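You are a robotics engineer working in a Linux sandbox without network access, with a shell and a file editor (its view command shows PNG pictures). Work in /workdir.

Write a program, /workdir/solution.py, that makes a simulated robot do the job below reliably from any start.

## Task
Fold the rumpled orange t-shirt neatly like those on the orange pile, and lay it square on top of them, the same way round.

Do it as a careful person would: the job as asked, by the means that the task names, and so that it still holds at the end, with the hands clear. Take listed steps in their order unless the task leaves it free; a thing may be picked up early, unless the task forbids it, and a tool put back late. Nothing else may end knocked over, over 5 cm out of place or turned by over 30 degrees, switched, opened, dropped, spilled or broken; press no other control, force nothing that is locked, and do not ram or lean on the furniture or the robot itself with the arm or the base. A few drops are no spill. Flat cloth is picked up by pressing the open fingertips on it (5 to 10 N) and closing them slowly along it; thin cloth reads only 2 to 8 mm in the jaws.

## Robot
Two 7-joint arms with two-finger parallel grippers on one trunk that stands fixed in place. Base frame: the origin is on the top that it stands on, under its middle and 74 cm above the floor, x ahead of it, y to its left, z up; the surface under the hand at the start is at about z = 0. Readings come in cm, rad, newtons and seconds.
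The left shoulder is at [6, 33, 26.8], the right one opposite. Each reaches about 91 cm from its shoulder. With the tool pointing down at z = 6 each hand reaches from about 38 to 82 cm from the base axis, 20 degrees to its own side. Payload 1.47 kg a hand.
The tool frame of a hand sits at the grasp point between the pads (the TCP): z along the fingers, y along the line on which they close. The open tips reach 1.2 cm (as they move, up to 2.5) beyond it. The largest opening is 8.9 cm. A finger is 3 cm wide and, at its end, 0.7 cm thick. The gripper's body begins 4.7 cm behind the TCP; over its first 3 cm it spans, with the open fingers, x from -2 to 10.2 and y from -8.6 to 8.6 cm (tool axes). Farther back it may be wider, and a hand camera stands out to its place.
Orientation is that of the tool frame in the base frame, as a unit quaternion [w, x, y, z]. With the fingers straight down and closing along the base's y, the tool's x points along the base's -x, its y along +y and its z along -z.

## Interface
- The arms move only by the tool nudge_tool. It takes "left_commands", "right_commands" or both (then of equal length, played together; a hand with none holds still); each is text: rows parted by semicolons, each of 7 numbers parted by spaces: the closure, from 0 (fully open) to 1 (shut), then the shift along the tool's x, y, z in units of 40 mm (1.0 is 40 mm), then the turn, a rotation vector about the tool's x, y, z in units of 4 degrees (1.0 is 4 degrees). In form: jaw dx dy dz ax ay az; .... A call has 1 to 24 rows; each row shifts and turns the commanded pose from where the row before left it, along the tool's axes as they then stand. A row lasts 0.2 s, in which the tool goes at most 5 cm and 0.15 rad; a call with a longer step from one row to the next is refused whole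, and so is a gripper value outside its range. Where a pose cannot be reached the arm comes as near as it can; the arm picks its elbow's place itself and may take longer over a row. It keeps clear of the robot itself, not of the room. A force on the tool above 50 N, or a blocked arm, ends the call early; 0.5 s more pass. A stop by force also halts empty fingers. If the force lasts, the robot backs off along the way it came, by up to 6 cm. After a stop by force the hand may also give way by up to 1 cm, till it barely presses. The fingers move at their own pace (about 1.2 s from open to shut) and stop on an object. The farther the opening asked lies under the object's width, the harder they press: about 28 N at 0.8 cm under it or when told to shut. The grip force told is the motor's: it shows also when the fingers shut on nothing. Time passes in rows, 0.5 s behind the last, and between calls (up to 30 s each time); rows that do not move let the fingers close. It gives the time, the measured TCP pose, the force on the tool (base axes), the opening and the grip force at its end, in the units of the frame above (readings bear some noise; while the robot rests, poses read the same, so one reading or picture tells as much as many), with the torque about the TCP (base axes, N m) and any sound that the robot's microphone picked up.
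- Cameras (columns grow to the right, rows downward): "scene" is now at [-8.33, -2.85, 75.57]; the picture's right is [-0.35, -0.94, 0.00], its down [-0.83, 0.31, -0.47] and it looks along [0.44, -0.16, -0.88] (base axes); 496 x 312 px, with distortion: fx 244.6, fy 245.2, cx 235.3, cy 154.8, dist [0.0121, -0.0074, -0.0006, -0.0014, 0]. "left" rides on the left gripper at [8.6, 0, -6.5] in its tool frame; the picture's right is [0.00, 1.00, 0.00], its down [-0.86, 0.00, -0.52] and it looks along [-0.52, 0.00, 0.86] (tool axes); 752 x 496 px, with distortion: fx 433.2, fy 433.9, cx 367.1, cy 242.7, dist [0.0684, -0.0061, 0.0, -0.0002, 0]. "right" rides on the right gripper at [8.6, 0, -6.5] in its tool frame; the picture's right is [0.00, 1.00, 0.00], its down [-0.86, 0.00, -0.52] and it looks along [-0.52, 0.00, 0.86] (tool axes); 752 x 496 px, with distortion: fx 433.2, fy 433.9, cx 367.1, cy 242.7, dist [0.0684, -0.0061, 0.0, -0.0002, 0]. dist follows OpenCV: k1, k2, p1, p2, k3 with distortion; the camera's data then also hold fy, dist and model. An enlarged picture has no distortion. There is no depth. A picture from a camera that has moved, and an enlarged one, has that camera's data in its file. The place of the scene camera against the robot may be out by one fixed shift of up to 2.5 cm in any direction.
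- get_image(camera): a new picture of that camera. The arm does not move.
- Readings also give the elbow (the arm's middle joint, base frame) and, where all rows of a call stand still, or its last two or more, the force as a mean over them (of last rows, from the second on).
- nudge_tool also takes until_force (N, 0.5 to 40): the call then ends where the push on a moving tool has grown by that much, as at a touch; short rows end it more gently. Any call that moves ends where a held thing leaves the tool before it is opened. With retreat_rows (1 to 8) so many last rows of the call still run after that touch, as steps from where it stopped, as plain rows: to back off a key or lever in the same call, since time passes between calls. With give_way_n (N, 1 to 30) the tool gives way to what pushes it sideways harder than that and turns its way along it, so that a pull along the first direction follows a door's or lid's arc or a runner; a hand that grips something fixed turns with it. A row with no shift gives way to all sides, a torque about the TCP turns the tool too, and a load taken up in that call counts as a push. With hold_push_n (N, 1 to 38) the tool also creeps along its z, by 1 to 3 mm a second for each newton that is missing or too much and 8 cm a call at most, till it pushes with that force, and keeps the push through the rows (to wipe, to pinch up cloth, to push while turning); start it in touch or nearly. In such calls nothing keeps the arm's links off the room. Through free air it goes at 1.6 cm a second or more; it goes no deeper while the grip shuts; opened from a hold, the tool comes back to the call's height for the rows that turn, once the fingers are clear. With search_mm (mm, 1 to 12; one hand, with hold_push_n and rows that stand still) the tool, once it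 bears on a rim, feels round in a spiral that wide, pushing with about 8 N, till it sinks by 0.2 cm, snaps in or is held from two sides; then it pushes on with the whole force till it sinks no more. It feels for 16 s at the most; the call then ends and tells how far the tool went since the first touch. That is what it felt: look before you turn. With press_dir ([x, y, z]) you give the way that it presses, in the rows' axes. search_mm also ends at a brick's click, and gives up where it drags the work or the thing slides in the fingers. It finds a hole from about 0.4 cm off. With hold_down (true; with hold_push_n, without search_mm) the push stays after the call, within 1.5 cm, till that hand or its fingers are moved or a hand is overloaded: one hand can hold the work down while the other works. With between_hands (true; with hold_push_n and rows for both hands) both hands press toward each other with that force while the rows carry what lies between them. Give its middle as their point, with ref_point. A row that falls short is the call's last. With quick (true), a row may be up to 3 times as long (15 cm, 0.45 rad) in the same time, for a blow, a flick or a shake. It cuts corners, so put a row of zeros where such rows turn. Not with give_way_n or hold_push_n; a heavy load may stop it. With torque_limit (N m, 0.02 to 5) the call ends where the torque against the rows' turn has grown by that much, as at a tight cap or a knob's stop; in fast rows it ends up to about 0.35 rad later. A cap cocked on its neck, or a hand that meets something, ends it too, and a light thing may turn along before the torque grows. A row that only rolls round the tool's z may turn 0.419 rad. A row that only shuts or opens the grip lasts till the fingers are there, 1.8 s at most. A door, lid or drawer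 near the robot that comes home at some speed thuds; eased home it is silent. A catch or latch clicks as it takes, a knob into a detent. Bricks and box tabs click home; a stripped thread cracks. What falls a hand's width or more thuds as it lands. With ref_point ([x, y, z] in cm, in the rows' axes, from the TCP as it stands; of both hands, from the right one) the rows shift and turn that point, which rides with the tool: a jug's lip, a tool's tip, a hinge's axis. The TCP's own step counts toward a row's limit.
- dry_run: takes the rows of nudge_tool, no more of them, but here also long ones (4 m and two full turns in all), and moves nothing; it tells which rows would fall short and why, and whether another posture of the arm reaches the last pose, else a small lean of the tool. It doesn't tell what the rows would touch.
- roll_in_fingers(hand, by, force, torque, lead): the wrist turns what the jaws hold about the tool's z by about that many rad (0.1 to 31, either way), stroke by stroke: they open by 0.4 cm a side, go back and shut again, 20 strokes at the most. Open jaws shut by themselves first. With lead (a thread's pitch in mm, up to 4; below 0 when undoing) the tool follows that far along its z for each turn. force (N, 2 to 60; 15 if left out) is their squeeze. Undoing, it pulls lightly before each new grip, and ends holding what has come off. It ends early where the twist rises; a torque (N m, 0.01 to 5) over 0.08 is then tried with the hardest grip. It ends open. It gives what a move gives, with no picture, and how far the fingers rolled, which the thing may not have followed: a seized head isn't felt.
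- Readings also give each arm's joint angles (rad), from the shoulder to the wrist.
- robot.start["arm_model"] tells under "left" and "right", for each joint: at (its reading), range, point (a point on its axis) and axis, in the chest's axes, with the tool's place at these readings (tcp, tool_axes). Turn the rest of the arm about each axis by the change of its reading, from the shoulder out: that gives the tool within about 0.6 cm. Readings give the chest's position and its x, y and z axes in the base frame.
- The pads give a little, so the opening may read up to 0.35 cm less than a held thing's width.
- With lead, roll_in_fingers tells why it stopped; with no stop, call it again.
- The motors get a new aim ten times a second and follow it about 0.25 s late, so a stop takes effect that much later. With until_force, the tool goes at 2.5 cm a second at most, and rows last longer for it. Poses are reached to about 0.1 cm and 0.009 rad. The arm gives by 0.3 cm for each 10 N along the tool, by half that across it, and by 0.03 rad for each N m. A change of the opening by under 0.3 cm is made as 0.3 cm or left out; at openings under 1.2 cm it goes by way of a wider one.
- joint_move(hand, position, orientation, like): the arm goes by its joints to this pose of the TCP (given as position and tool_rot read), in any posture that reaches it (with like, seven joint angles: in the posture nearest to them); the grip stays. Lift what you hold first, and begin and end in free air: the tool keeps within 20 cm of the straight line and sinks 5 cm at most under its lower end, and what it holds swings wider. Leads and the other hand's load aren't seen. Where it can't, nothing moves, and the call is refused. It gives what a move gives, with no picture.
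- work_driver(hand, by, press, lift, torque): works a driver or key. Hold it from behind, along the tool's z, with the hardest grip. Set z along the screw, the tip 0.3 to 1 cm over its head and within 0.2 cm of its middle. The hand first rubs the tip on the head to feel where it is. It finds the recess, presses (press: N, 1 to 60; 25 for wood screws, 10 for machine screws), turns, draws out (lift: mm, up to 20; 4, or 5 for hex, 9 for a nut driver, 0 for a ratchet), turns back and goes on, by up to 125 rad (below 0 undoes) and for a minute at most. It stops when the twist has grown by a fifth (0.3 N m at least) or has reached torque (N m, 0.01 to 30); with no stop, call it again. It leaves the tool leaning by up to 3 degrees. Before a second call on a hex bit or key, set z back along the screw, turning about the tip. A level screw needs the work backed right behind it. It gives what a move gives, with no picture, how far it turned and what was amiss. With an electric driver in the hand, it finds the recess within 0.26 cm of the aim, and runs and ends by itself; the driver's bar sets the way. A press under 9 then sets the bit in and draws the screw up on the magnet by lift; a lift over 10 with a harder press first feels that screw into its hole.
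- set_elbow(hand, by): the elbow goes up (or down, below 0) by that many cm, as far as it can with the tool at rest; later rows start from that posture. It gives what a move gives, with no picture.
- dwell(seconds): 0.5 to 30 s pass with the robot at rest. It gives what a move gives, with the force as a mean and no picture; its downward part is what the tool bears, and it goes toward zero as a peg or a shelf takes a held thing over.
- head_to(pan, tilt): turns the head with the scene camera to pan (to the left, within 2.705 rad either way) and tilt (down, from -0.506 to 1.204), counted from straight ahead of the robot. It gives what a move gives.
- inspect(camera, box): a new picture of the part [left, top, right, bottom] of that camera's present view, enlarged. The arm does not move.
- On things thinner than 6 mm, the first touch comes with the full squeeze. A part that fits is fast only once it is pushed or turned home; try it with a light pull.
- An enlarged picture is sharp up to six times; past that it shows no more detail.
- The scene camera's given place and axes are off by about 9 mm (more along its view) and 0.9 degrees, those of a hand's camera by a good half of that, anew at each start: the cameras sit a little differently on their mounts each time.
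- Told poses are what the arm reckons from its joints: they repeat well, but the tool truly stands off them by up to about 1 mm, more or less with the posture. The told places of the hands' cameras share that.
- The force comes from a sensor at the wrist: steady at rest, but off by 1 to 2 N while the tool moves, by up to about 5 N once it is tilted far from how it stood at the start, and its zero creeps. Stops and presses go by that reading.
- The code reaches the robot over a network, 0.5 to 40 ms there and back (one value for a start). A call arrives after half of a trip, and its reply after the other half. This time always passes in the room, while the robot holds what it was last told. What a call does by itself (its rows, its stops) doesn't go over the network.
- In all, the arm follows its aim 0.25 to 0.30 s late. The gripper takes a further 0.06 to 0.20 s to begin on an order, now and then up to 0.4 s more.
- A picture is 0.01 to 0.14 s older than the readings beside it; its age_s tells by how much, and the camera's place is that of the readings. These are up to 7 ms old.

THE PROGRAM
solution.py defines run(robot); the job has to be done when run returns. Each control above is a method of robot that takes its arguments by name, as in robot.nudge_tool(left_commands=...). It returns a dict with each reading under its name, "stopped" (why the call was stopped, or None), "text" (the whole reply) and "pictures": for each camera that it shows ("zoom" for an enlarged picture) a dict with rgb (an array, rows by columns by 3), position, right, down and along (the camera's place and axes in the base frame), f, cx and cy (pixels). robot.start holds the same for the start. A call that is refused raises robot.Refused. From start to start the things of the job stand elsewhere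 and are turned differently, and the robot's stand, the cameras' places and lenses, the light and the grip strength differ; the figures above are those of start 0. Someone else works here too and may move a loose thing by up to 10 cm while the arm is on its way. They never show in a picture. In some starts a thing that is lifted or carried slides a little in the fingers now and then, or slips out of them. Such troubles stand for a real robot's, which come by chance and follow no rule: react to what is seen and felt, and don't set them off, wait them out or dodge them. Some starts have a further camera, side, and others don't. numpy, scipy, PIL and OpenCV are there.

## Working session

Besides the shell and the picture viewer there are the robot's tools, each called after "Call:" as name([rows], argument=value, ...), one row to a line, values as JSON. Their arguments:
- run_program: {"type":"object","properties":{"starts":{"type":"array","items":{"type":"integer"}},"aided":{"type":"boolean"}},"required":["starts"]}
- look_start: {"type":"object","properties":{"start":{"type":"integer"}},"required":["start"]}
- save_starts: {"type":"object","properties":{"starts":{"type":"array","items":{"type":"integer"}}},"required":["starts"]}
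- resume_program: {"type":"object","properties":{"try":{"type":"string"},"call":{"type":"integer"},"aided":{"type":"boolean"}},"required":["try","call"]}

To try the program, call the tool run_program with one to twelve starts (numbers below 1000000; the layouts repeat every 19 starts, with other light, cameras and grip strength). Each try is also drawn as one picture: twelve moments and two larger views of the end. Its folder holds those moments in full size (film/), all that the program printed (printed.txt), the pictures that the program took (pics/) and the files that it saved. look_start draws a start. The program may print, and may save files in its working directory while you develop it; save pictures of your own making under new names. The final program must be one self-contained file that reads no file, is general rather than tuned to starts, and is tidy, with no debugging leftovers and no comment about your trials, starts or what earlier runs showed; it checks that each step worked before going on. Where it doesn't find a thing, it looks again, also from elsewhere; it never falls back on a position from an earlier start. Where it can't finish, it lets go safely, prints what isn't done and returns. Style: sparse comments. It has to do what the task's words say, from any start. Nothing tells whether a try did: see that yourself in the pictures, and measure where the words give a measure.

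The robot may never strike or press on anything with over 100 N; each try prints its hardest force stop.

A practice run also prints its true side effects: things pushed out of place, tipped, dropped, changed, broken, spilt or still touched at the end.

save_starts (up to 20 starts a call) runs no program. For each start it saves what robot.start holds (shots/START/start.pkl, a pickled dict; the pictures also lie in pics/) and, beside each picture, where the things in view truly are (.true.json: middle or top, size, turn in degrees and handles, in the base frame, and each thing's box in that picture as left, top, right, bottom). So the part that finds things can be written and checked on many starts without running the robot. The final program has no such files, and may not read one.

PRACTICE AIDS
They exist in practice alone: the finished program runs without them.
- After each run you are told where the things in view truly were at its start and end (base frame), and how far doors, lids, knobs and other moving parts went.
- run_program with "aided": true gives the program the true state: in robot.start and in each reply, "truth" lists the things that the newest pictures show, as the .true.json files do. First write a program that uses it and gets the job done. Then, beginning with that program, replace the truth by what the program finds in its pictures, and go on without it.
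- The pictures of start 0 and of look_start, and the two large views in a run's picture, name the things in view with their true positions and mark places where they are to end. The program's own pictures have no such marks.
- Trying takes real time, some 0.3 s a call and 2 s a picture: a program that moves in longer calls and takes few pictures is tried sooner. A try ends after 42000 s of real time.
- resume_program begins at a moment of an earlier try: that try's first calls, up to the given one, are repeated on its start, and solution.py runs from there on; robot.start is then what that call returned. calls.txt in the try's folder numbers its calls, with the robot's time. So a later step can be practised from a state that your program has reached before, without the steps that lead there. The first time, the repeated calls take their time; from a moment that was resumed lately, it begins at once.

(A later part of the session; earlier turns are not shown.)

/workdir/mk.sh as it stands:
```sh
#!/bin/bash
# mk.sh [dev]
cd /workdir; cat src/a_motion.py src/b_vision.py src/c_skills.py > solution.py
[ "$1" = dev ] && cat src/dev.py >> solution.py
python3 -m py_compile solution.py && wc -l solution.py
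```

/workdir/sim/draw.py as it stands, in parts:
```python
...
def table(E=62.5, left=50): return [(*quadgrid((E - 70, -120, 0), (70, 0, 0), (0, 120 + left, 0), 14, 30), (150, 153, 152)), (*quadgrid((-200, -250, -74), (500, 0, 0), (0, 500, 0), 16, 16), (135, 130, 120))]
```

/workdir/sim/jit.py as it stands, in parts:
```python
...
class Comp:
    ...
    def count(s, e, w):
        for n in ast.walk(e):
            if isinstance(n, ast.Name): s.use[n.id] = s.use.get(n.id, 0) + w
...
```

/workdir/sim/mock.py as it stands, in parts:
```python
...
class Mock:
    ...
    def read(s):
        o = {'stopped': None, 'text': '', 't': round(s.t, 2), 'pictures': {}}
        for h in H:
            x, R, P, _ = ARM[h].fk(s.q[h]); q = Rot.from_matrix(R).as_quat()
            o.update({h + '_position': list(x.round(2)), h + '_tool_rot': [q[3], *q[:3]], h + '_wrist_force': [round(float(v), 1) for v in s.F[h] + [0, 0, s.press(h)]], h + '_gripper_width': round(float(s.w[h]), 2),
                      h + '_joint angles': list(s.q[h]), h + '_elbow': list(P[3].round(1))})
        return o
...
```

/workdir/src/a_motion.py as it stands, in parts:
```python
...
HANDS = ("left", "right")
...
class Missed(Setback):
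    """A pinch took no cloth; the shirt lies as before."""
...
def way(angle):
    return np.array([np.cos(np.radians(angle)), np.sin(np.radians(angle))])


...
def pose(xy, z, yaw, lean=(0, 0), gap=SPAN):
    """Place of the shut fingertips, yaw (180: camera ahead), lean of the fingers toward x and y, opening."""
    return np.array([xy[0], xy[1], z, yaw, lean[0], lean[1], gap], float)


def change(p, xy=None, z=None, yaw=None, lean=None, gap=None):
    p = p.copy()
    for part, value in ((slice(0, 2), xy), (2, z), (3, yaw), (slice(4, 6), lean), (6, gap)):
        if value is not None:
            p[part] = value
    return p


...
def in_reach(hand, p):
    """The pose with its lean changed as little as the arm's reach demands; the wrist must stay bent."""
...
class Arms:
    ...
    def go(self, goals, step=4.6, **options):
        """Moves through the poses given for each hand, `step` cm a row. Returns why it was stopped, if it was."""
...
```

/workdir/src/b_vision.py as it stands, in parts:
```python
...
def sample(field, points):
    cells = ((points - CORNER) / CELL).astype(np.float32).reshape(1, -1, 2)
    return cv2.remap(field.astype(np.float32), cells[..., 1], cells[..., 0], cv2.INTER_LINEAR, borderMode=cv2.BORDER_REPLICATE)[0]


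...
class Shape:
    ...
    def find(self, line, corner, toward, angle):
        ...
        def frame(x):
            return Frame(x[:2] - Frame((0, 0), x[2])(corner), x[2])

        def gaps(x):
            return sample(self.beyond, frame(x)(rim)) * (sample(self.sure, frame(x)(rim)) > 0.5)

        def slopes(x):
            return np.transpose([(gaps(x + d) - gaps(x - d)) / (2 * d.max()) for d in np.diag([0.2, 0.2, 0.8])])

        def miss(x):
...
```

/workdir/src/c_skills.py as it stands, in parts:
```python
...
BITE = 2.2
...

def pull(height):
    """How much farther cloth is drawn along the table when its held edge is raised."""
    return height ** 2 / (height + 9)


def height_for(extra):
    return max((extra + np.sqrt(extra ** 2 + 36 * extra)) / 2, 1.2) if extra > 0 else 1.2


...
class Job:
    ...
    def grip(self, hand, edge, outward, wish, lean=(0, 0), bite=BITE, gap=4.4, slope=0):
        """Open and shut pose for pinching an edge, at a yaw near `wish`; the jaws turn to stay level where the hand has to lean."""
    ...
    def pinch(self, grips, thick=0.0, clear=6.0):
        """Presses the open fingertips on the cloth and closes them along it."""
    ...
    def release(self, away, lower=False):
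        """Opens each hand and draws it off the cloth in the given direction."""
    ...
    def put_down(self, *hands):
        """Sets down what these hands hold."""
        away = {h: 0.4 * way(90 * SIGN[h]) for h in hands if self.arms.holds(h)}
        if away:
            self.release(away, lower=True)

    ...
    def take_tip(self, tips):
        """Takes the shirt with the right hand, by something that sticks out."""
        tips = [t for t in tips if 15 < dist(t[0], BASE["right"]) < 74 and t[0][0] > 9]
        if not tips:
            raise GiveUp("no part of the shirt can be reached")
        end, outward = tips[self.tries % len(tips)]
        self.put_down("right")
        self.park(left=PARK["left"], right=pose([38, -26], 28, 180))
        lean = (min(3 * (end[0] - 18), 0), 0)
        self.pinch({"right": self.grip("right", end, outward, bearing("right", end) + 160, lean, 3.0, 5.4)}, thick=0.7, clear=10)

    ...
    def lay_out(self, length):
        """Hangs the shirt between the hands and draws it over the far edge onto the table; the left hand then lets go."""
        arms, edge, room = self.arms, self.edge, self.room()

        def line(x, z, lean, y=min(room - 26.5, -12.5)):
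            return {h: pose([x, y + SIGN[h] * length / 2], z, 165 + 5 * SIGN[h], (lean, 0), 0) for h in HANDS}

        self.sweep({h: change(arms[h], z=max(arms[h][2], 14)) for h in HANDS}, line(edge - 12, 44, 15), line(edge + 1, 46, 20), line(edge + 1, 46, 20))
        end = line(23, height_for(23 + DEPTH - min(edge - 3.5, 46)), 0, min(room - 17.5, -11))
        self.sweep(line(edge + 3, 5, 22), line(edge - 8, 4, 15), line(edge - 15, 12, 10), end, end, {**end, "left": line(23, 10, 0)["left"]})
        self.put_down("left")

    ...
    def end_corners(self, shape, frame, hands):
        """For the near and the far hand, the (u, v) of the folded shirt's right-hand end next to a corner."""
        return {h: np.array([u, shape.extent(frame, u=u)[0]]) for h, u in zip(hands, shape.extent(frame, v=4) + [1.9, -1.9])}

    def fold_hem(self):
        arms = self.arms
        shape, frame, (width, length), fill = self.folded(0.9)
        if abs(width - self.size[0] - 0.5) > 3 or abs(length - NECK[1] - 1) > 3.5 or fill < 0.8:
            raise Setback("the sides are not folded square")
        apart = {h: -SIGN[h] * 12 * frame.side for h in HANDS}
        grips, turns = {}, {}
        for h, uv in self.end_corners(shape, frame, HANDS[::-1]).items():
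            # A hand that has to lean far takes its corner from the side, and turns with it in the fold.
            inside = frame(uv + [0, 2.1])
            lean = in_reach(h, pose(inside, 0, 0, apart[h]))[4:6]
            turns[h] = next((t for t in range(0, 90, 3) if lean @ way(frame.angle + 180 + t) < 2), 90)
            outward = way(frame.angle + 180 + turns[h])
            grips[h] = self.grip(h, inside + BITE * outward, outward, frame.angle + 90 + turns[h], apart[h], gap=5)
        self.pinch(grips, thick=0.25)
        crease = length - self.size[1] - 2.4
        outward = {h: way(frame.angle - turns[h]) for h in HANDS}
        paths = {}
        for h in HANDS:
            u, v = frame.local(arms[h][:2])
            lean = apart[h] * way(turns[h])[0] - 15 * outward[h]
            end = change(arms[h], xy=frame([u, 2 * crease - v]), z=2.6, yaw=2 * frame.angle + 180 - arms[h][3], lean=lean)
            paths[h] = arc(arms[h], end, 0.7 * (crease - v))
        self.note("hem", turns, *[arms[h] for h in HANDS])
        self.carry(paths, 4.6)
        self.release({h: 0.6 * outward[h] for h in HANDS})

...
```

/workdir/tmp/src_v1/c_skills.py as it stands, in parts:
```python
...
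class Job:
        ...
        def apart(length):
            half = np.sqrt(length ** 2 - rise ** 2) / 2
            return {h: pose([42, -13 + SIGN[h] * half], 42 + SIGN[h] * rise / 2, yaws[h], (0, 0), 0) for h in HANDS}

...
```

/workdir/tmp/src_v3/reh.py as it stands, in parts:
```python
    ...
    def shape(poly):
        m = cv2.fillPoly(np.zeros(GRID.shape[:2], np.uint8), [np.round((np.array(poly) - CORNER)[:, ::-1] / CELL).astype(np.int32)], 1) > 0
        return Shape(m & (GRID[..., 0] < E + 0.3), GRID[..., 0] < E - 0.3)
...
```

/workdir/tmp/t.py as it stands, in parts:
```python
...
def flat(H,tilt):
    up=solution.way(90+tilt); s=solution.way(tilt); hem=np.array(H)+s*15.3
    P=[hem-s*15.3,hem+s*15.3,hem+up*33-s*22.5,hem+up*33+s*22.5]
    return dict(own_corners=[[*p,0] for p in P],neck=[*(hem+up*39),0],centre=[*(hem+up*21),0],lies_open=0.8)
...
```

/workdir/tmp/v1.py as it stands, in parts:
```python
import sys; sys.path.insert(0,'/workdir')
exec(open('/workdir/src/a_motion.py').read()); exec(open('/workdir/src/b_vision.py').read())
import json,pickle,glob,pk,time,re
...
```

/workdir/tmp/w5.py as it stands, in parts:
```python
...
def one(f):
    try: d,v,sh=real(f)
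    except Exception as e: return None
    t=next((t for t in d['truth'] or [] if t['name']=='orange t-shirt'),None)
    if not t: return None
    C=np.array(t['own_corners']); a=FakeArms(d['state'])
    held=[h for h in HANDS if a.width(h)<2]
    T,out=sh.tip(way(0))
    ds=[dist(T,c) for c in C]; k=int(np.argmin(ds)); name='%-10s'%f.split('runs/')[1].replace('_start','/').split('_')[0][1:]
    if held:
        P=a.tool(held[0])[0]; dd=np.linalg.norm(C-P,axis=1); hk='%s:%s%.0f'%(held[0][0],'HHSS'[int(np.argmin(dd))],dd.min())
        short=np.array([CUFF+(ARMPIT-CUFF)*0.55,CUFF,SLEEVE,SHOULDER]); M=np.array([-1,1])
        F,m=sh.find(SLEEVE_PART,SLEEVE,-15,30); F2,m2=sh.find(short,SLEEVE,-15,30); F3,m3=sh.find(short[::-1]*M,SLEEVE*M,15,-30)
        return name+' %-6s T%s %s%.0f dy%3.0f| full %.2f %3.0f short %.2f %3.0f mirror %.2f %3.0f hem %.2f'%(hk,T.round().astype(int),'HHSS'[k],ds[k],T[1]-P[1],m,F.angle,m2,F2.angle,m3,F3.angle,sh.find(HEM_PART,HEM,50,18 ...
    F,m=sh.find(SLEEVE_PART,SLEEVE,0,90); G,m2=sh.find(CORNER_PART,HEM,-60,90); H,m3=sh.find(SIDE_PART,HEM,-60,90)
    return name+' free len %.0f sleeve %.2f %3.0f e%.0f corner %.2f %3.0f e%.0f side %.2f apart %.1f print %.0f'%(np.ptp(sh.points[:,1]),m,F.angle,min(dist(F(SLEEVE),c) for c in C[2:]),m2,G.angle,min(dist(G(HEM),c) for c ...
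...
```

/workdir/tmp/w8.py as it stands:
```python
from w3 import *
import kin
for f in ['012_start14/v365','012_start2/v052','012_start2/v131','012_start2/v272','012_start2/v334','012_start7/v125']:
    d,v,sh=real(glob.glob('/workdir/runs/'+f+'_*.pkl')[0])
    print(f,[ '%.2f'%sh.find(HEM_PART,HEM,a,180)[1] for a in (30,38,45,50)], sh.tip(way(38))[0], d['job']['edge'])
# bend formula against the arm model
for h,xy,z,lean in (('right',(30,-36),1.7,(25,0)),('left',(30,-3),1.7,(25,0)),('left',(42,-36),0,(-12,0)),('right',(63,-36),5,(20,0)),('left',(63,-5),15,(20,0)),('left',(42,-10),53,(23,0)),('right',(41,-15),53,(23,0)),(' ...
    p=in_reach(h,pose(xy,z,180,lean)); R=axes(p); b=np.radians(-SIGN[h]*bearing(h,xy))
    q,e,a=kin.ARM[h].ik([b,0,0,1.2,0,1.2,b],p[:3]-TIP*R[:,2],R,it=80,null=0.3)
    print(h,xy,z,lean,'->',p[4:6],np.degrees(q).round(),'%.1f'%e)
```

```bash
cd /workdir; python3 - <<'EOF'
def sub(path, pairs):
    s=open(path).read()
    for a,b in pairs:
        assert s.count(a)==1,(s.count(a),a)
        s=s.replace(a,b)
    open(path,'w').write(s)
sub('src/b_vision.py',[('return sample(self.beyond, frame(x)(rim)) * (sample(self.sure, frame(x)(rim)) > 0.5)','return np.where(sample(self.sure, frame(x)(rim)) > 0.5, sample(self.beyond, frame(x)(rim)), 0.4)'),
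('''        def slopes(x):
            return np.transpose([(gaps(x + d) - gaps(x - d)) / (2 * d.max()) for d in np.diag([0.2, 0.2, 0.8])])
''','''        def slopes(x):
            return np.transpose([(gaps(x + d) - gaps(x - d)).clip(-0.6, 0.6) / (2 * d.max()) for d in np.diag([0.2, 0.2, 0.8])])
''')])
sub('src/c_skills.py',[('''def pull(height):
    """How much farther cloth is drawn along the table when its held edge is raised."""
    return height ** 2 / (height + 9)


def height_for(extra):
''','''def height_for(extra):
    """How high a held edge must be raised to draw the cloth this much farther along the table."""
''')])
EOF
cd tmp; python3 w8.py | head -6; sed -i 's/HEM,50,180/HEM,38,180/; s/-15,30)/-15,38)/' w5.py; python3 w5.py '012_*' | awk '{ if ($2=="free") print $1,$4,"sl",$6,$8,"co",$10,$12,"side",$14,$16; else {n=NF; for(i=1;i<=NF;i++) if($i=="full") f=$(i+1); print $1,$2,"full",f,"hem",$NF} }' | column -c 200
```

```text
012_start14/v365 ['0.17', '0.17', '0.17', '0.17'] [42.4  1. ] 47.400000000000006
012_start2/v052 ['0.16', '0.16', '0.16', '0.16'] [39.4  3. ] 62.400000000000006
012_start2/v131 ['0.15', '0.15', '0.15', '0.15'] [45.  4.] 62.400000000000006
012_start2/v272 ['0.19', '0.19', '0.19', '0.19'] [44.8  2.4] 62.400000000000006
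012_start2/v334 ['0.17', '0.17', '0.17', '0.17'] [41.4  2.4] 62.400000000000006
012_start7/v125 ['0.39', '0.37', '0.37', '0.38'] [37. -9.] 62.2bash: column: command not found
```

```bash
cd /workdir/tmp; python3 w5.py '012_*' | awk '{ if ($2=="free") print $1,$4,"sl",$6,$8,"co",$10,$12,"side",$14,$16; else {n=NF; for(i=1;i<=NF;i++) if($i=="full") f=$(i+1); print $1,$2,"full",f,"hem",$NF} }' | paste - - - 
```

```text
12/0/v047 r:S3 full 0.73 hem 0.62	12/0/v074 r:H3 full 0.24 hem 0.94	12/0/v162 r:H6 full 0.74 hem 0.99
12/0/v194 r:H4 full 0.17 hem 0.91	12/0/v240 r:H4 full 0.46 hem 0.69	12/0/v269 r:H6 full 0.56 hem 0.67
12/0/v300 r:H6 full 0.65 hem 0.82	12/0/v331 r:H5 full 0.50 hem 0.61	12/0/v362 r:H7 full 0.54 hem 0.93
12/0/v393 r:H7 full 0.58 hem 0.62	12/14/v051 r:S20 full 0.50 hem 0.62	12/14/v081 r:S3 full 0.90 hem 0.74
12/14/v113 r:S2 full 1.08 hem 0.68	12/14/v144 r:S2 full 0.82 hem 0.69	12/14/v174 r:H4 full 0.33 hem 0.75
12/14/v204 r:S3 full 0.98 hem 0.73	12/14/v235 r:S2 full 0.97 hem 0.71	12/14/v267 r:S20 full 0.57 hem 1.02
12/14/v300 r:S2 full 0.94 hem 0.64	12/14/v334 r:S6 full 0.98 hem 0.69	12/14/v365 r:S2 full 0.52 hem 0.17
12/14/v394 r:H2 full 0.56 hem 0.88	12/17/v041 r:S3 full 0.57 hem 0.96	12/17/v064 r:H1 full 0.20 hem 0.93
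12/2/v052 r:S3 full 0.59 hem 0.16	12/2/v083 r:H2 full 0.23 hem 0.89	12/2/v116 r:S2 full 0.90 hem 0.71
12/2/v131 r:S2 full 0.60 hem 0.15	12/2/v160 r:H3 full 0.25 hem 0.91	12/2/v192 r:S2 full 0.94 hem 0.77
12/2/v224 r:S7 full 0.92 hem 0.62	12/2/v255 r:S2 full 1.03 hem 0.62	12/2/v272 r:S2 full 0.52 hem 0.19
12/2/v302 r:H1 full 0.69 hem 0.58	12/2/v334 r:S5 full 0.53 hem 0.17	12/2/v362 r:H2 full 0.85 hem 0.87
12/7/v051 r:S3 full 0.56 hem 0.66	12/7/v079 r:H2 full 0.24 hem 0.87	12/7/v125 r:S7 full 0.61 hem 0.37
12/7/v159 r:H2 full 0.23 hem 0.87	12/9/v051 r:S3 full 0.93 hem 0.64	12/9/v082 r:H2 full 0.23 hem 0.91
12/0/v024 26 sl 0.86 e15 co 0.43 e9 side 0.71 16.4	12/0/v091 43 sl 0.33 e2 co 0.14 e3 side 0.27 33.9	12/0/v108 43 sl 0.25 e2 co 0.19 e1 side 0.23 29.9
12/0/v125 43 sl 0.70 e34 co 0.15 e4 side 0.17 1.4	12/0/v134 43 sl 0.71 e34 co 0.15 e4 side 0.16 1.3	12/0/v213 37 sl 0.24 e2 co 0.49 e5 side 0.72 19.9
12/0/v215 37 sl 0.24 e2 co 0.49 e5 side 0.74 20.0	12/14/v023 24 sl 0.88 e11 co 0.46 e9 side 0.70 12.2	12/17/v023 26 sl 0.88 e12 co 0.42 e9 side 0.70 13.3
12/17/v076 42 sl 0.24 e1 co 0.13 e1 side 0.25 33.5	12/17/v078 42 sl 0.25 e1 co 0.08 e1 side 0.23 33.5	12/17/v089 44 sl 0.23 e1 co 0.15 e1 side 0.11 32.7
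12/2/v024 23 sl 0.86 e12 co 0.42 e9 side 0.69 13.4	12/7/v024 27 sl 0.85 e15 co 0.35 e9 side 0.74 17.0	12/7/v096 42 sl 0.21 e2 co 0.13 e1 side 0.17 32.7
12/7/v176 42 sl 0.25 e1 co 0.11 e2 side 0.16 31.2	12/7/v194 44 sl 0.18 e1 co 0.11 e1 side 0.10 32.1	12/9/v023 22 sl 0.88 e12 co 0.45 e9 side 0.71 13.2
12/9/v101 42 sl 0.23 e1 co 0.14 e0 side 0.18 33.5	12/9/v103 42 sl 0.23 e1 co 0.13 e0 side 0.18 33.5	12/9/v120 44 sl 0.26 e1 co 0.12 e0 side 0.08 32.6
```

```bash
cd /workdir/sim; (timeout 560 python3 go.py 0 > ../tmp/o0.txt 2>&1 &) ; timeout 560 python3 go.py 14 > ../tmp/o14.txt 2>&1; sleep 5; cut -c1-170 ../tmp/o0.txt | tail -50; cut -c1-170 ../tmp/o14.txt | tail -50
```

```text
  t=162 held 0.9 1.01 [ 34.8 -19.8] 15.4 0
t=173 pinch - (-2,10 spread w0.37) x5111
t=173 take_tip - (-2,10 spread w0.37) x5111
t=184 pinch (-21,33 w0.42) (-2,10 spread w0.37) x4860
t=193 lay_out - (-2,10 spread w0.37) x3132
  t=195 held 0.61 0.38 [ 40.2 -31.6] -2.15 1
t=206 pinch - (13,2 w0.34) x6732
t=206 take_tip - (13,2 w0.34) x6732
t=218 pinch (-24,32 w0.34) (13,2 w0.34) x4084
t=227 lay_out - (13,2 w0.34) x4731
  t=229 held 0.86 0.81 [ 39.6 -23.4] 12.19 2
t=240 pinch - (-20,33 spread w0.34) x6252
t=240 take_tip - (-20,33 spread w0.34) x6252
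t=251 pinch (14,1 w0.37) (-20,33 spread w0.34) x4748
t=260 lay_out - (-20,33 spread w0.34) x3597
  t=262 held 0.66 1.09 [41.6 -9. ] 25.83 3
t=268 pinch (24,32 w0.34) (-20,33 spread w0.34) x3451
t=277 lay_out - (-20,33 spread w0.34) x602
  t=278 held 0.39 0.55 [ 46.8 -29.2] 5.52 3
t=290 pinch - (-14,2 w0.34) x3306
t=290 take_tip - (-14,2 w0.34) x3306
t=301 pinch (22,32 w0.37) (-14,2 w0.34) x4899
t=310 lay_out - (-14,2 w0.34) x3761
  t=312 held 0.61 0.47 [ 41.6 -20.2] 15.05 4
t=323 pinch - (-23,32 w0.34) x5981
t=323 take_tip - (-23,32 w0.34) x5981
t=335 pinch (14,1 w0.34) (-23,32 w0.34) x4682
t=344 lay_out - (-23,32 w0.34) x3365
  t=345 held 0.81 0.94 [39.8 -5.8] 30.17 5
t=351 pinch (22,32 w0.34) (-23,32 w0.34) x3571
t=360 lay_out - (-23,32 w0.34) x1577
  t=362 held 0.37 0.57 [ 47.6 -24.2] 10.52 5
t=374 pinch - (14,1 w0.34) x1647
t=374 take_tip - (14,1 w0.34) x1647
t=385 pinch (-24,32 w0.34) (14,1 w0.34) x4393
t=394 lay_out - (14,1 w0.34) x2975
  t=396 held 0.68 0.34 [ 43.  -24.6] 11.36 6
t=408 pinch - (23,31 w0.34) x3943
t=408 take_tip - (23,31 w0.34) x3943
t=419 pinch (-16,6 spread w0.34) (23,31 w0.34) x4947
t=428 lay_out - (23,31 w0.34) x4652
  t=429 held 0.8 0.97 [ 31.6 -11.8] 24.17 7
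t=439 pinch - (-1,21 spread w0.73) x5094
t=439 take_tip - (-1,21 spread w0.73) x5094
   ! t=446.9 PRESS right 86
   ! t=447.1 PRESS right 77
t=448 fold_near_side FAIL - - x27419
  t=448 SETBACK the shirt did not unfold
t=458 pinch - (10,21 spread w0.35) x28078
t=458 take_tip - (10,21 spread w0.35) x28078
t=242 lay_out - (22,30 spread w0.34) x5779
  t=244 held 0.8 0.97 [ 30.  -12.6] 20.64 4
t=254 pinch - (5,10 spread w0.49) x7081
t=254 take_tip - (5,10 spread w0.49) x7081
   ! t=260.9 PRESS right 79
   ! t=261.1 PRESS right 65
t=262 fold_near_side FAIL - - x25539
  t=262 SETBACK the shirt did not unfold
t=273 pinch - (22,31 w0.34) x25555
t=273 take_tip - (22,31 w0.34) x25555
t=285 pinch (-14,1 w0.34) (22,31 w0.34) x5196
t=293 lay_out - (22,31 w0.34) x4391
  t=295 held 0.74 0.85 [37.6 -4. ] 29.21 5
t=301 pinch (-24,32 w0.34) (22,31 w0.34) x4523
t=309 lay_out - (22,31 w0.34) x1360
  t=311 held 0.57 0.57 [ 39.8 -23.6] 9.64 5
t=323 pinch - (-14,1 w0.34) x2507
t=323 take_tip - (-14,1 w0.34) x2507
t=334 pinch (23,33 w0.34) (-14,1 w0.34) x4297
t=343 lay_out - (-14,1 w0.34) x3295
  t=345 held 0.58 0.3 [ 40.4 -25. ] 9.4 6
   ! t=346.4 ARMS near         0.2 26 26 [ 35. -32.  22.   3.] [ 32. -37.  24.   3.]
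t=350 pinch (-23,32 w0.34) (-14,1 w0.34) x4047
   ! t=350.9 ARMS near         0.5 26 26 [ 34. -30.  24.   3.] [ 32. -37.  24.   3.]
t=357 lay_by_side (-23,32 w0.34) (-14,1 w0.34) x232
  t=362 far side 0.39 0.13 31.31 6
  t=362 print 11.16
t=367 pinch (23,31 w0.34) (15,2 w0.34) x2711
t=374 lay_by_side (23,31 w0.34) (15,2 w0.34) x421
  t=378 far side 0.37 0.15 27.59 5
  t=378 print 28.92
t=383 pinch (-23,31 w0.34) (-15,2 w0.34) x2476
t=390 lay_by_side (-23,31 w0.34) (-15,2 w0.34) x434
t=394 fold_near_side - - x2767
  t=396 near fold [ 25.1 -36.1] 88.76 0.23 [-8.2 -9.5] [39.5 39.9] 10.44
t=401 pinch (19,33 w0.34) (15,2 w0.34) x2772
t=405 fold_far_side - - x2869
  t=407 folded [ 34.4 -16.6] 98.43 [26.  41.8] 0.84
t=407 fold_hem FAIL - - x2900
  t=407 SETBACK the sides are not folded square
  t=408 far side 0.62 0.27 12.47 4
  t=408 print 29.64
t=414 pinch (12,32 spread w0.60) (12,1 w0.36) x2721
t=420 lay_by_side (12,32 spread w0.60) (12,1 w0.36) x818
  t=425 far side 0.37 0.22 30.07 1
  t=425 print 1.12
t=431 pinch (-24,31 w0.34) (7,1 spread w0.64) x6468
t=438 lay_by_side (-24,31 w0.34) (7,1 spread w0.64) x1274
t=451 pinch - (-12,35 spread w0.48) x5898
t=451 take_tip - (-12,35 spread w0.48) x5898
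```

```bash
cd /workdir; pkill -f go.py; python3 -c "
import cv2; im=cv2.imread('tmp/f14.png'); print(im.shape); h=im.shape[0]; cv2.imwrite('tmp/m.png', im[int(h*0.55):])"; grep -E "^   !" tmp/o0.txt tmp/o14.txt | cut -c1-150 | head -30
```

```text
(1488, 1800, 3)
tmp/o0.txt:   ! t=20.5 SIGN             [ -5. -47.  51.] [ 22. -14.  19.] [ 0.9 -0.8  0.   2.8  0.   1.1 -1.1]
tmp/o0.txt:   ! t=49.1 PRESS right 37
tmp/o0.txt:   ! t=446.9 PRESS right 86
tmp/o0.txt:   ! t=447.1 PRESS right 77
tmp/o14.txt:   ! t=195.9 PRESS right 50
tmp/o14.txt:   ! t=260.9 PRESS right 79
tmp/o14.txt:   ! t=261.1 PRESS right 65
tmp/o14.txt:   ! t=346.4 ARMS near         0.2 26 26 [ 35. -32.  22.   3.] [ 32. -37.  24.   3.]
tmp/o14.txt:   ! t=350.9 ARMS near         0.5 26 26 [ 34. -30.  24.   3.] [ 32. -37.  24.   3.]
```

View /workdir/tmp/m.png

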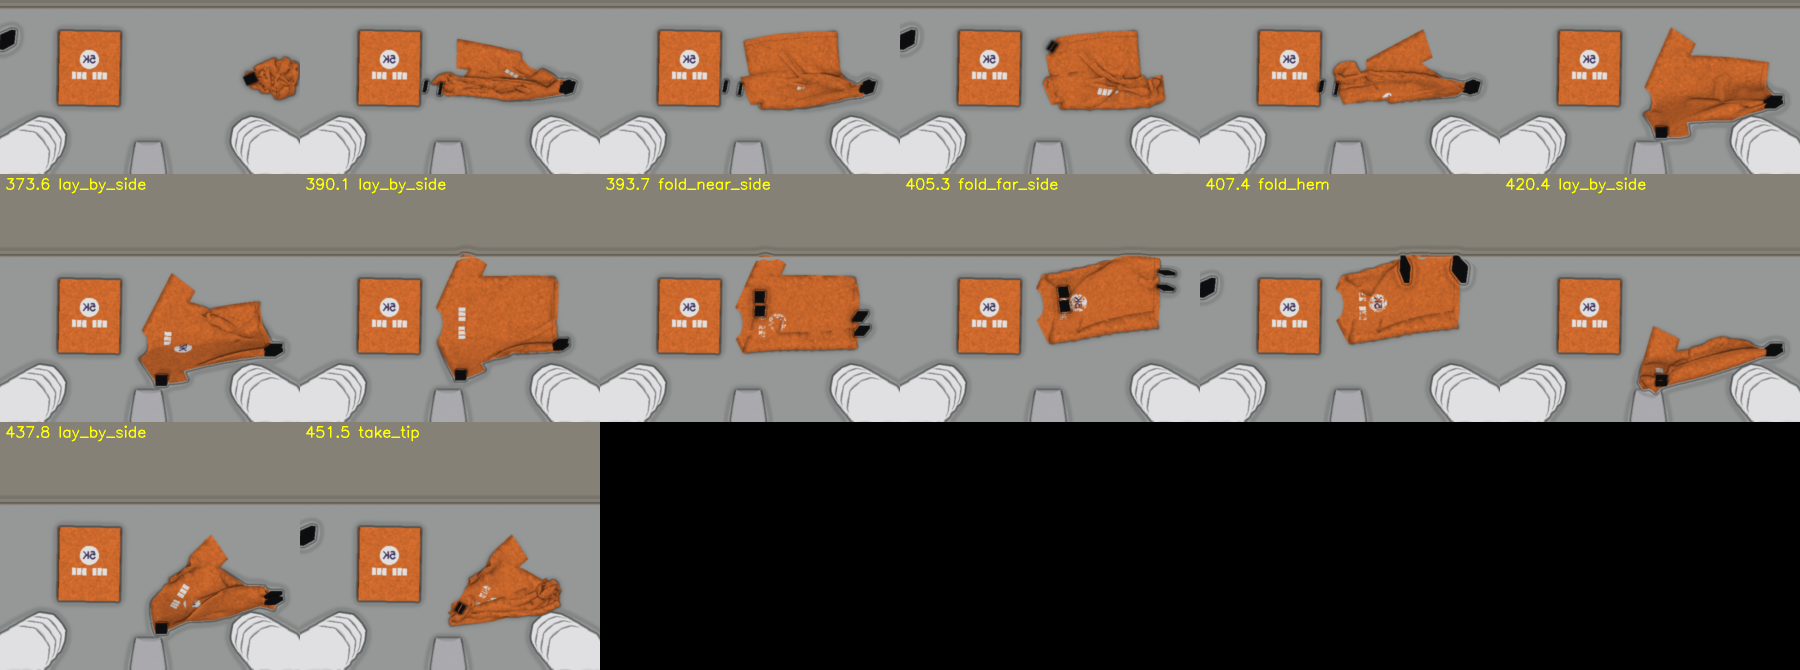

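```bash
cd /workdir; python3 - <<'EOF'
def sub(path, pairs):
    s=open(path).read()
    for a,b in pairs:
        assert s.count(a)==1,(s.count(a),a)
        s=s.replace(a,b)
    open(path,'w').write(s)
sub('src/c_skills.py',[('''            self.put_down("right")
            raise Missed("the shirt did not unfold")''','''            self.release({"right": np.zeros(2)})
            raise Missed("the shirt did not unfold")'''),
('''end, end, {**end, "left": line(23, 10, 0)["left"]})''','''end, end,
                   {"left": change(end["left"], z=10), "right": change(end["right"], yaw=120)})''')])
EOF
cd sim; export SUB=$'self.rounds = self.turns = 0=>self.rounds = 0\n        self.turns = 7;> 4:\n                    return spots=>> 20:\n                    return spots'
(timeout 280 python3 go.py 7 "flat=((33,-15),0,1)" > ../tmp/o7.txt 2>&1 &) ; timeout 280 python3 go.py 4 "flat=((33,-10),0,1)" > ../tmp/o6.txt 2>&1; sleep 15; cut -c1-190 ../tmp/o7.txt | head -40; cut -c1-190 ../tmp/o6.txt | head -40
```

```text
Traceback (most recent call last):
  File "/workdir/sim/go.py", line 38, in <module>
    S=load(); S.mounting_errors=lambda shots:{h:np.zeros(6) for h in S.HANDS}; m=mock.Mock(s,err=0,**kw); hook(S,m); t=time.time()
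  File "/workdir/sim/go.py", line 11, in load
    S=types.ModuleType('S'); src=''.join(open(f'/workdir/src/{n}.py').read() for n in ('a_motion','b_vision','c_skills')); src=relax(src); open('/workdir/tmp/all.py','w').write(src)
                                                                                                                               ~~~~~^^^^^
  File "/workdir/sim/go.py", line 8, in relax
    if kv: a,b=kv.split('=>'); assert a in s; s=s.replace(a,b)
                                      ^^^^^^
AssertionError
Traceback (most recent call last):
  File "/workdir/sim/go.py", line 38, in <module>
    S=load(); S.mounting_errors=lambda shots:{h:np.zeros(6) for h in S.HANDS}; m=mock.Mock(s,err=0,**kw); hook(S,m); t=time.time()
  File "/workdir/sim/go.py", line 11, in load
    S=types.ModuleType('S'); src=''.join(open(f'/workdir/src/{n}.py').read() for n in ('a_motion','b_vision','c_skills')); src=relax(src); open('/workdir/tmp/all.py','w').write(src)
                                                                                                                               ~~~~~^^^^^
  File "/workdir/sim/go.py", line 8, in relax
    if kv: a,b=kv.split('=>'); assert a in s; s=s.replace(a,b)
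                                      ^^^^^^
AssertionError
```

```bash
cd /workdir/sim; cat > flat.sh <<'EOF'
#!/bin/bash
# flat.sh start x y : mock run from a flat shirt
export SUB=$'self.rounds = self.turns = 0=>self.rounds = 0\n        self.turns = 7'
cd /workdir/sim; timeout 250 python3 go.py $1 "flat=(($2,$3),0,1)" > ../tmp/o$1.txt 2>&1; cut -c1-190 ../tmp/o$1.txt | head -${4:-36}
EOF
chmod +x flat.sh; ./flat.sh 7 33 -15 > ../tmp/a.txt & ./flat.sh 4 33 -10; wait; cat ../tmp/a.txt
```

```text
  t=6 SETBACK the pile is not in view
  t=10 SETBACK the pile is not in view
  t=14 SETBACK the pile is not in view
The shirt is not folded and not on the pile: the pile is not in view.
RESULT 4 {'ok': False, 'edges': [-14.3, -36.4, 8.3, -14.3], 'size': [45.5, 41.0], 'neck': [-3.2, -11.6], 'over': 6, 'fill': 0.72, 'top': -1.9} t=18 awake=5 real=5
  t=6 SETBACK the pile is not in view
  t=10 SETBACK the pile is not in view
  t=14 SETBACK the pile is not in view
The shirt is not folded and not on the pile: the pile is not in view.
RESULT 7 {'ok': False, 'edges': [-14.5, -28.6, 12.0, -6.2], 'size': [49.4, 41.3], 'neck': [-1.8, 0.5], 'over': 0, 'fill': 0.65, 'top': -3.3} t=18 awake=0 real=1
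```

```bash
cd /workdir/sim; grep -n -A6 "def lay_flat" cloth.py; sed -i 's/,\$3),0,1)/,$3),${5:-90},1)/' flat.sh; ./flat.sh 7 34 -17 > ../tmp/a.txt & ./flat.sh 4 34 -12; wait; cat ../tmp/a.txt
```

```text
222:def lay_flat(xy, deg, face=1):
223-    a = np.radians(deg); u = UV * [face, 1]
224-    A.X[:, :2] = u @ [[np.cos(a), np.sin(a)], [-np.sin(a), np.cos(a)]] + xy; A.X[:, 2] = 0.3 + SIDE * face * 0.15; A.V[:] = 0; A.PH[:] = 0; A.NC[1] += 3
225-GHOST = True
226-def advance(frames=None):
227-    """4 ms; frames: (2,4,3) rows = tool axes and origin at the end of it"""
228-    A.DF[:, :, :3] = 0 if frames is None else (frames - A.FR[:, :, :3]) / 4
  t=17 far side 0.99 0.11 22.92 7
  t=17 print 38.92
t=23 pinch (15,1 w0.34) (-14,1 w0.34) x45
t=29 lay_by_side (15,1 w0.34) (-14,1 w0.34) x0
  t=35 far side 0.89 0.21 19.18 4
  t=35 print 0.0
t=40 pinch (6,40 w0.34) (-22,32 w0.34) x0
t=47 lay_by_side (6,40 w0.34) (-22,32 w0.34) x0
  t=52 far side 0.89 0.11 8.29 1
  t=52 print 39.92
t=58 pinch (15,1 w0.34) (-14,1 w0.34) x0
t=65 lay_by_side (15,1 w0.34) (-14,1 w0.34) x59
t=79 pinch - (14,1 w0.34) x83
t=79 take_tip - (14,1 w0.34) x83
t=91 pinch (-23,32 w0.34) (14,1 w0.34) x274
t=101 lay_out - (14,1 w0.34) x1793
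  t=102 held 0.91 0.32 [ 45.2 -25.6] 8.03 0
t=114 pinch - (22,32 w0.34) x4017
t=114 take_tip - (22,32 w0.34) x4017
t=125 pinch (-14,1 w0.34) (22,32 w0.34) x5232
t=134 lay_out - (22,32 w0.34) x5308
  t=136 held 0.7 0.87 [34.6 -2. ] 32.5 1
t=142 pinch (-23,32 w0.34) (22,32 w0.34) x5530
t=152 lay_out - (22,32 w0.34) x1859
  t=154 held 0.47 0.48 [ 47.4 -26.4] 6.84 1
t=165 pinch - (14,1 w0.34) x3407
t=165 take_tip - (14,1 w0.34) x3407
t=176 pinch (-23,33 w0.34) (14,1 w0.34) x2805
t=185 lay_out - (14,1 w0.34) x3294
  t=187 held 0.87 0.27 [ 42.8 -23.2] 11.3 2
t=193 pinch (23,32 w0.34) (14,1 w0.34) x4115
t=200 lay_by_side (23,32 w0.34) (14,1 w0.34) x862
  t=204 far side 0.44 0.46 30.02 6
  t=204 print 30.12
t=210 pinch (-23,31 w0.34) (-13,1 w0.34) x1007
t=216 lay_by_side (-23,31 w0.34) (-13,1 w0.34) x374
  t=17 far side 0.52 0.12 29.63 7
  t=17 print 36.64
t=24 pinch (15,6 w0.34) (-14,1 w0.34) x0
t=31 lay_by_side (15,6 w0.34) (-14,1 w0.34) x0
  t=35 far side 0.91 0.22 1.39 4
  t=35 print 0.0
t=41 pinch (8,40 w0.34) (-22,32 w0.34) x0
t=48 lay_by_side (8,40 w0.34) (-22,32 w0.34) x0
  t=52 far side 0.82 0.11 1.41 1
  t=52 print 44.56
t=58 pinch (16,2 w0.34) (-14,1 w0.34) x0
t=65 lay_by_side (16,2 w0.34) (-14,1 w0.34) x0
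t=77 pinch - (-23,31 w0.34) x19
t=77 take_tip - (-23,31 w0.34) x19
t=89 pinch (24,31 w0.34) (-23,31 w0.34) x1352
   ! t=97.3 PRESS left 71
   ! t=97.5 PRESS left 111
   ! t=97.7 PRESS left 108
   ! t=97.9 PRESS left 68
t=99 lay_out - (-23,31 w0.34) x0
  t=101 held 0.34 0.63 [ 45.6 -23.2] 11.43 0
t=112 pinch - (-14,1 w0.34) x0
t=112 take_tip - (-14,1 w0.34) x0
t=123 pinch (22,30 w0.44) (-14,1 w0.34) x3408
   ! t=131.0 PRESS left 75
   ! t=131.2 PRESS left 111
   ! t=131.4 PRESS left 108
   ! t=131.6 PRESS left 68
t=132 lay_out - (-14,1 w0.34) x3696
  t=134 held 0.65 0.31 [ 42.6 -24.2] 9.99 1
t=146 pinch - (-23,32 w0.34) x4890
t=146 take_tip - (-23,32 w0.34) x4890
t=157 pinch (15,1 w0.34) (-23,32 w0.34) x6007
   ! t=164.9 PRESS left 71
   ! t=165.1 PRESS left 111
   ! t=165.3 PRESS left 108
```

```bash
cd /workdir; python3 - <<'EOF'
s=open('src/c_skills.py').read()
a='{"left": change(end["left"], z=10), "right"'; assert a in s
open('src/c_skills.py','w').write(s.replace(a,'{"left": line(23, 10, 0)["left"], "right"'))
EOF
cd sim; ./flat.sh 7 34 -36 36 0 > ../tmp/a.txt & ./flat.sh 4 34 -30 36 0; wait; cat ../tmp/a.txt
```

```text
  t=17 far side 0.29 0.05 31.1 7
  t=17 print 45.48
t=23 pinch (24,31 w0.34) (15,2 w0.34) x0
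t=29 lay_by_side (24,31 w0.34) (15,2 w0.34) x26
t=34 fold_near_side - - x188
  t=36 near fold [ 32.7 -29.3] 86.96 0.09 [-9.1 -8.9] [40.1 40.3] 0.0
t=41 pinch (-24,31 w0.34) (-15,1 w0.34) x223
t=46 fold_far_side - - x883
  t=49 folded [34.2 -9.3] 85.86 [21.7 40.2] 0.93
   ! t=51.1 ARMS near         0.9 19 21 [ 37. -20.  38.   5.] [ 29. -26.  39.   5.]
   ! t=54.6 ARMS near         0.7 19 21 [ 38. -21.  27.   5.] [ 29. -26.  27.   5.]
t=56 pinch (-10,1 w0.46) (8,1 w0.34) x1869
  t=56 hem {'right': 45, 'left': 33} [ 41.8 -27.4   0.4 212.7  -6.7  -8.    0. ] [ 24.1 -26.6   0.1 221.7  -6.3  -6.3   0. ]
t=61 fold_hem - - x5692
  t=63 print [ 0.  -0.1] 0.0 0.89
  t=68 folded [33.  -1.5] 87.84 [26.  24.8] 0.82
t=68 stack FAIL - - x5930
  t=68 SETBACK the shirt is not folded square
t=76 pinch - (13,17 spread w0.60) x5940
t=76 take_tip - (13,17 spread w0.60) x5940
t=87 pinch (-23,32 w0.34) (13,17 spread w0.60) x3677
t=97 lay_out - (13,17 spread w0.60) x4173
  t=98 held 0.8 0.81 [ 38.2 -16. ] 12.92 0
t=110 pinch - (-14,1 w0.34) x10583
t=110 take_tip - (-14,1 w0.34) x10583
t=121 pinch (19,34 spread w0.34) (-14,1 w0.34) x3585
t=131 lay_out - (-14,1 w0.34) x4263
  t=132 held 0.86 0.69 [ 37.  -16.2] 17.56 1
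t=145 pinch - (-23,32 w0.34) x6444
t=145 take_tip - (-23,32 w0.34) x6444
t=156 pinch (14,2 w0.35) (-23,32 w0.34) x4164
t=165 lay_out - (-23,32 w0.34) x3832
  t=167 held 0.84 1.06 [40.6 -2.6] 31.89 2
t=173 pinch (22,32 w0.34) (-23,32 w0.34) x3996
t=182 lay_out - (-23,32 w0.34) x1457
  t=184 held 0.35 0.57 [ 47.4 -24.6] 8.65 2
  t=17 far side 0.29 0.05 31.04 7
  t=17 print 45.52
t=23 pinch (24,31 w0.34) (15,2 w0.34) x0
t=29 lay_by_side (24,31 w0.34) (15,2 w0.34) x26
t=34 fold_near_side - - x38
  t=36 near fold [ 32.7 -37.6] 87.28 0.11 [-8.  -8.4] [40.1 40. ] 0.0
t=42 pinch (-24,31 w0.34) (-14,1 w0.34) x33
t=46 fold_far_side - - x111
  t=48 folded [ 34.6 -17.7] 87.48 [18.8 40.3] 0.92
   ! t=53.7 ARMS near         1.0 28 26 [ 39. -33.   7.   2.] [ 35. -37.  10.   3.]
t=55 pinch (-10,2 w0.60) (10,1 spread w0.62) x85
  t=55 hem {'right': 0, 'left': 84} [ 41.4 -36.1   0.5 262.4  -0.7 -20.9   0. ] [ 26.3 -35.2   0.  177.9  -5.5   2.3   0. ]
   ! t=56.8 ARMS near         0.9 25 26 [ 43. -24.  20.   5.] [ 34. -25.  19.   3.]
t=63 fold_hem - - x3831
  t=64 print [-0.1  0.1] 0.0 0.89
  t=68 folded [ 36.7 -10.3] 90.0 [25.  25.8] 0.83
t=68 stack FAIL - - x4640
  t=68 SETBACK the shirt is not folded square
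t=79 pinch - (11,37 w0.43) x5303
t=79 take_tip - (11,37 w0.43) x5303
t=90 pinch (-13,1 w0.34) (11,37 w0.43) x4148
t=99 lay_out - (11,37 w0.43) x2871
  t=101 held 0.39 0.74 [ 40.8 -16.2] 14.69 0
t=113 pinch - (-23,31 w0.34) x4893
t=113 take_tip - (-23,31 w0.34) x4893
t=125 pinch (15,1 w0.34) (-23,31 w0.34) x3723
t=134 lay_out - (-23,31 w0.34) x2356
  t=136 held 0.64 0.97 [41.  -4.4] 30.31 1
t=142 pinch (24,32 w0.34) (-23,31 w0.34) x2528
t=151 lay_out - (-23,31 w0.34) x1962
  t=153 held 0.26 0.53 [ 44.4 -28.2] 5.26 1
t=160 pinch (15,1 w0.34) (-15,2 w0.34) x2902
t=164 shake_out - (-15,2 w0.34) x450
t=176 pinch (24,32 w0.34) (-15,2 w0.34) x2653
t=185 lay_out - (-15,2 w0.34) x3502
  t=187 held 1.04 0.54 [ 42.6 -21.2] 13.51 1
```

```bash
cd /workdir; python3 - <<'EOF'
s=open('src/c_skills.py').read()
i=s.index('        grips, turns = {}, {}'); j=s.index('        self.pinch(grips, thick=0.25)')
s=s[:i]+'''        inside = {h: frame(uv + [0, 2.1]) for h, uv in self.end_corners(shape, frame, HANDS[::-1]).items()}
        lean = {h: in_reach(h, pose(inside[h], 0, 0, apart[h]))[4:6] for h in HANDS}
        lean["right"] = (lean["right"] @ frame.side) * frame.side
        # Where the left hand has to lean far, it takes its corner from the side and turns with it in the fold.
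        turns = {"left": next((t for t in range(0, 90, 3) if lean["left"] @ way(frame.angle + 180 + t) < 2), 90), "right": 0}
        outward = {h: way(frame.angle + 180 + turns[h]) for h in HANDS}
        grips = {h: self.grip(h, inside[h] + BITE * outward[h], outward[h], frame.angle + 90 + turns[h], lean[h], gap=5) for h in HANDS}
'''+s[j:]
s=s.replace('''            lean = apart[h] * way(turns[h])[0] - 15 * outward[h]
            end = change(arms[h], xy=frame([u, 2 * crease - v]), z=2.6, yaw=2 * frame.angle + 180 - arms[h][3], lean=lean)
''','''            end = pose(frame([u, 2 * crease - v]), 2.6, 2 * frame.angle + 180 - arms[h][3], apart[h] * way(turns[h])[0] - 15 * outward[h], 0)
''')
open('src/c_skills.py','w').write(s)
EOF
cd sim; sed -i 's/timeout 250/timeout ${T:-75}/' flat.sh; ./flat.sh 7 34 -36 18 0 > ../tmp/a.txt & ./flat.sh 4 34 -30 18 0 | tail -11; wait; tail -11 ../tmp/a.txt; cd ..; python3 -c "
import cv2,numpy as np; cv2.imwrite('tmp/m.png', np.vstack([cv2.imread('tmp/f%d.png'%s)[:248] for s in (4,7)]))"
```

```text
t=46 fold_far_side - - x883
  t=49 folded [34.2 -9.3] 85.86 [21.7 40.2] 0.93
   ! t=55.2 ARMS near         1.0 19 21 [ 37. -20.  27.   5.] [ 29. -26.  27.   5.]
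t=56 pinch (-10,1 w0.46) (9,1 w0.34) x1916
  t=56 hem {'left': 33, 'right': 0} [ 41.8 -27.4   0.4 212.7  -6.7  -8.    0. ] [ 24.2 -26.6   0.1 175.3  -9.   -0.7   0. ]
t=61 fold_hem - - x5783
  t=63 print [ 0.  -0.1] 0.0 0.89
  t=66 folded [32.9 -1.6] 85.6 [26.3 25.1] 0.85
t=66 stack FAIL - - x5904
  t=66 SETBACK the shirt is not folded square
   ! t=71.9 SIGN             [ -4. -46.  51.] [ 20. -13.  19.] [ 0.9 -0.8  0.1  2.8  0.1  1.1 -1.1]
t=46 fold_far_side - - x111
  t=48 folded [ 34.6 -17.7] 87.48 [18.8 40.3] 0.92
   ! t=52.8 ARMS near         0.7 28 26 [ 39. -33.   7.   2.] [ 35. -37.  10.   3.]
t=54 pinch (-10,2 w0.60) (10,1 spread w0.62) x80
  t=54 hem {'left': 84, 'right': 0} [ 41.4 -36.1   0.5 262.4  -0.9 -21.    0. ] [ 26.3 -35.2   0.2 177.9  -5.8   0.3   0. ]
   ! t=55.9 ARMS near         1.0 25 26 [ 43. -24.  20.   5.] [ 34. -25.  19.   3.]
t=62 fold_hem - - x3013
  t=64 print [-0.1  0.1] 0.0 0.89
  t=67 folded [ 38.5 -10.8] 88.57 [25.7 26.4] 0.75
t=67 stack FAIL - - x5359
  t=67 SETBACK the shirt is not folded square
```

View /workdir/tmp/m.png

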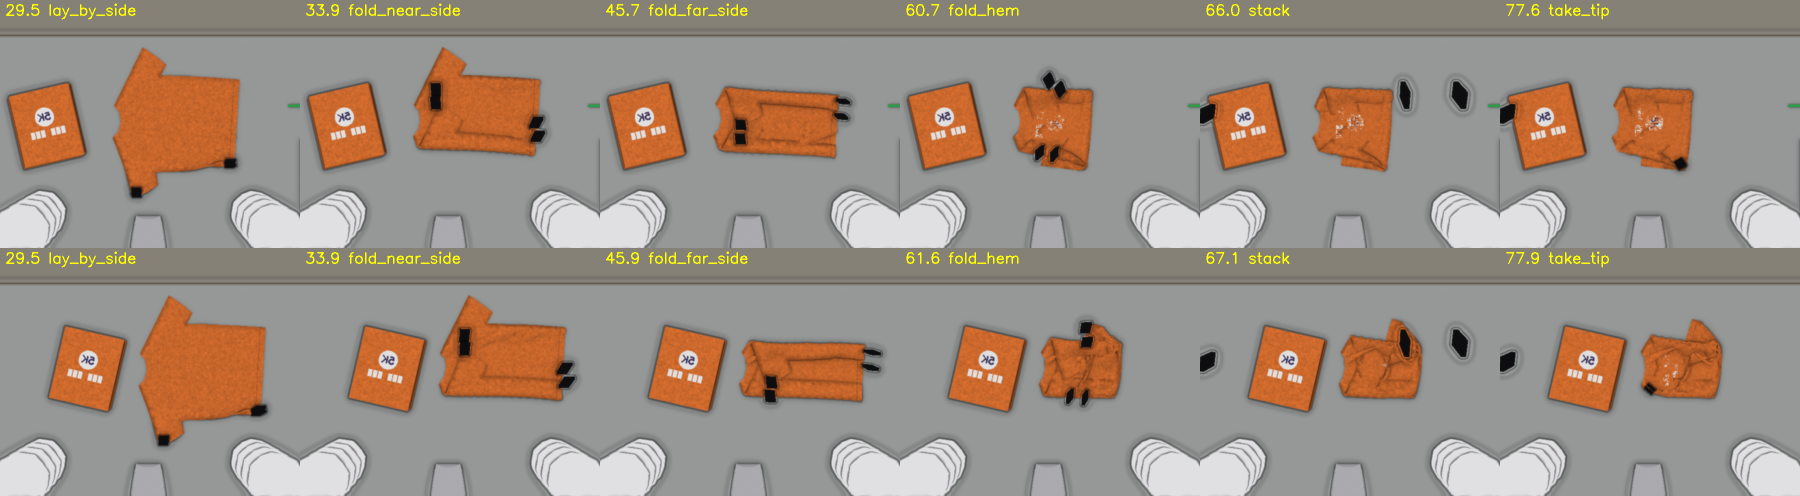

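```bash
cd /workdir; pkill -f go.py; ./mk.sh dev; mkdir -p tmp/src_v4; cp src/[abc]_*.py src/dev.py tmp/src_v4/
```

```text
1076 solution.py
```

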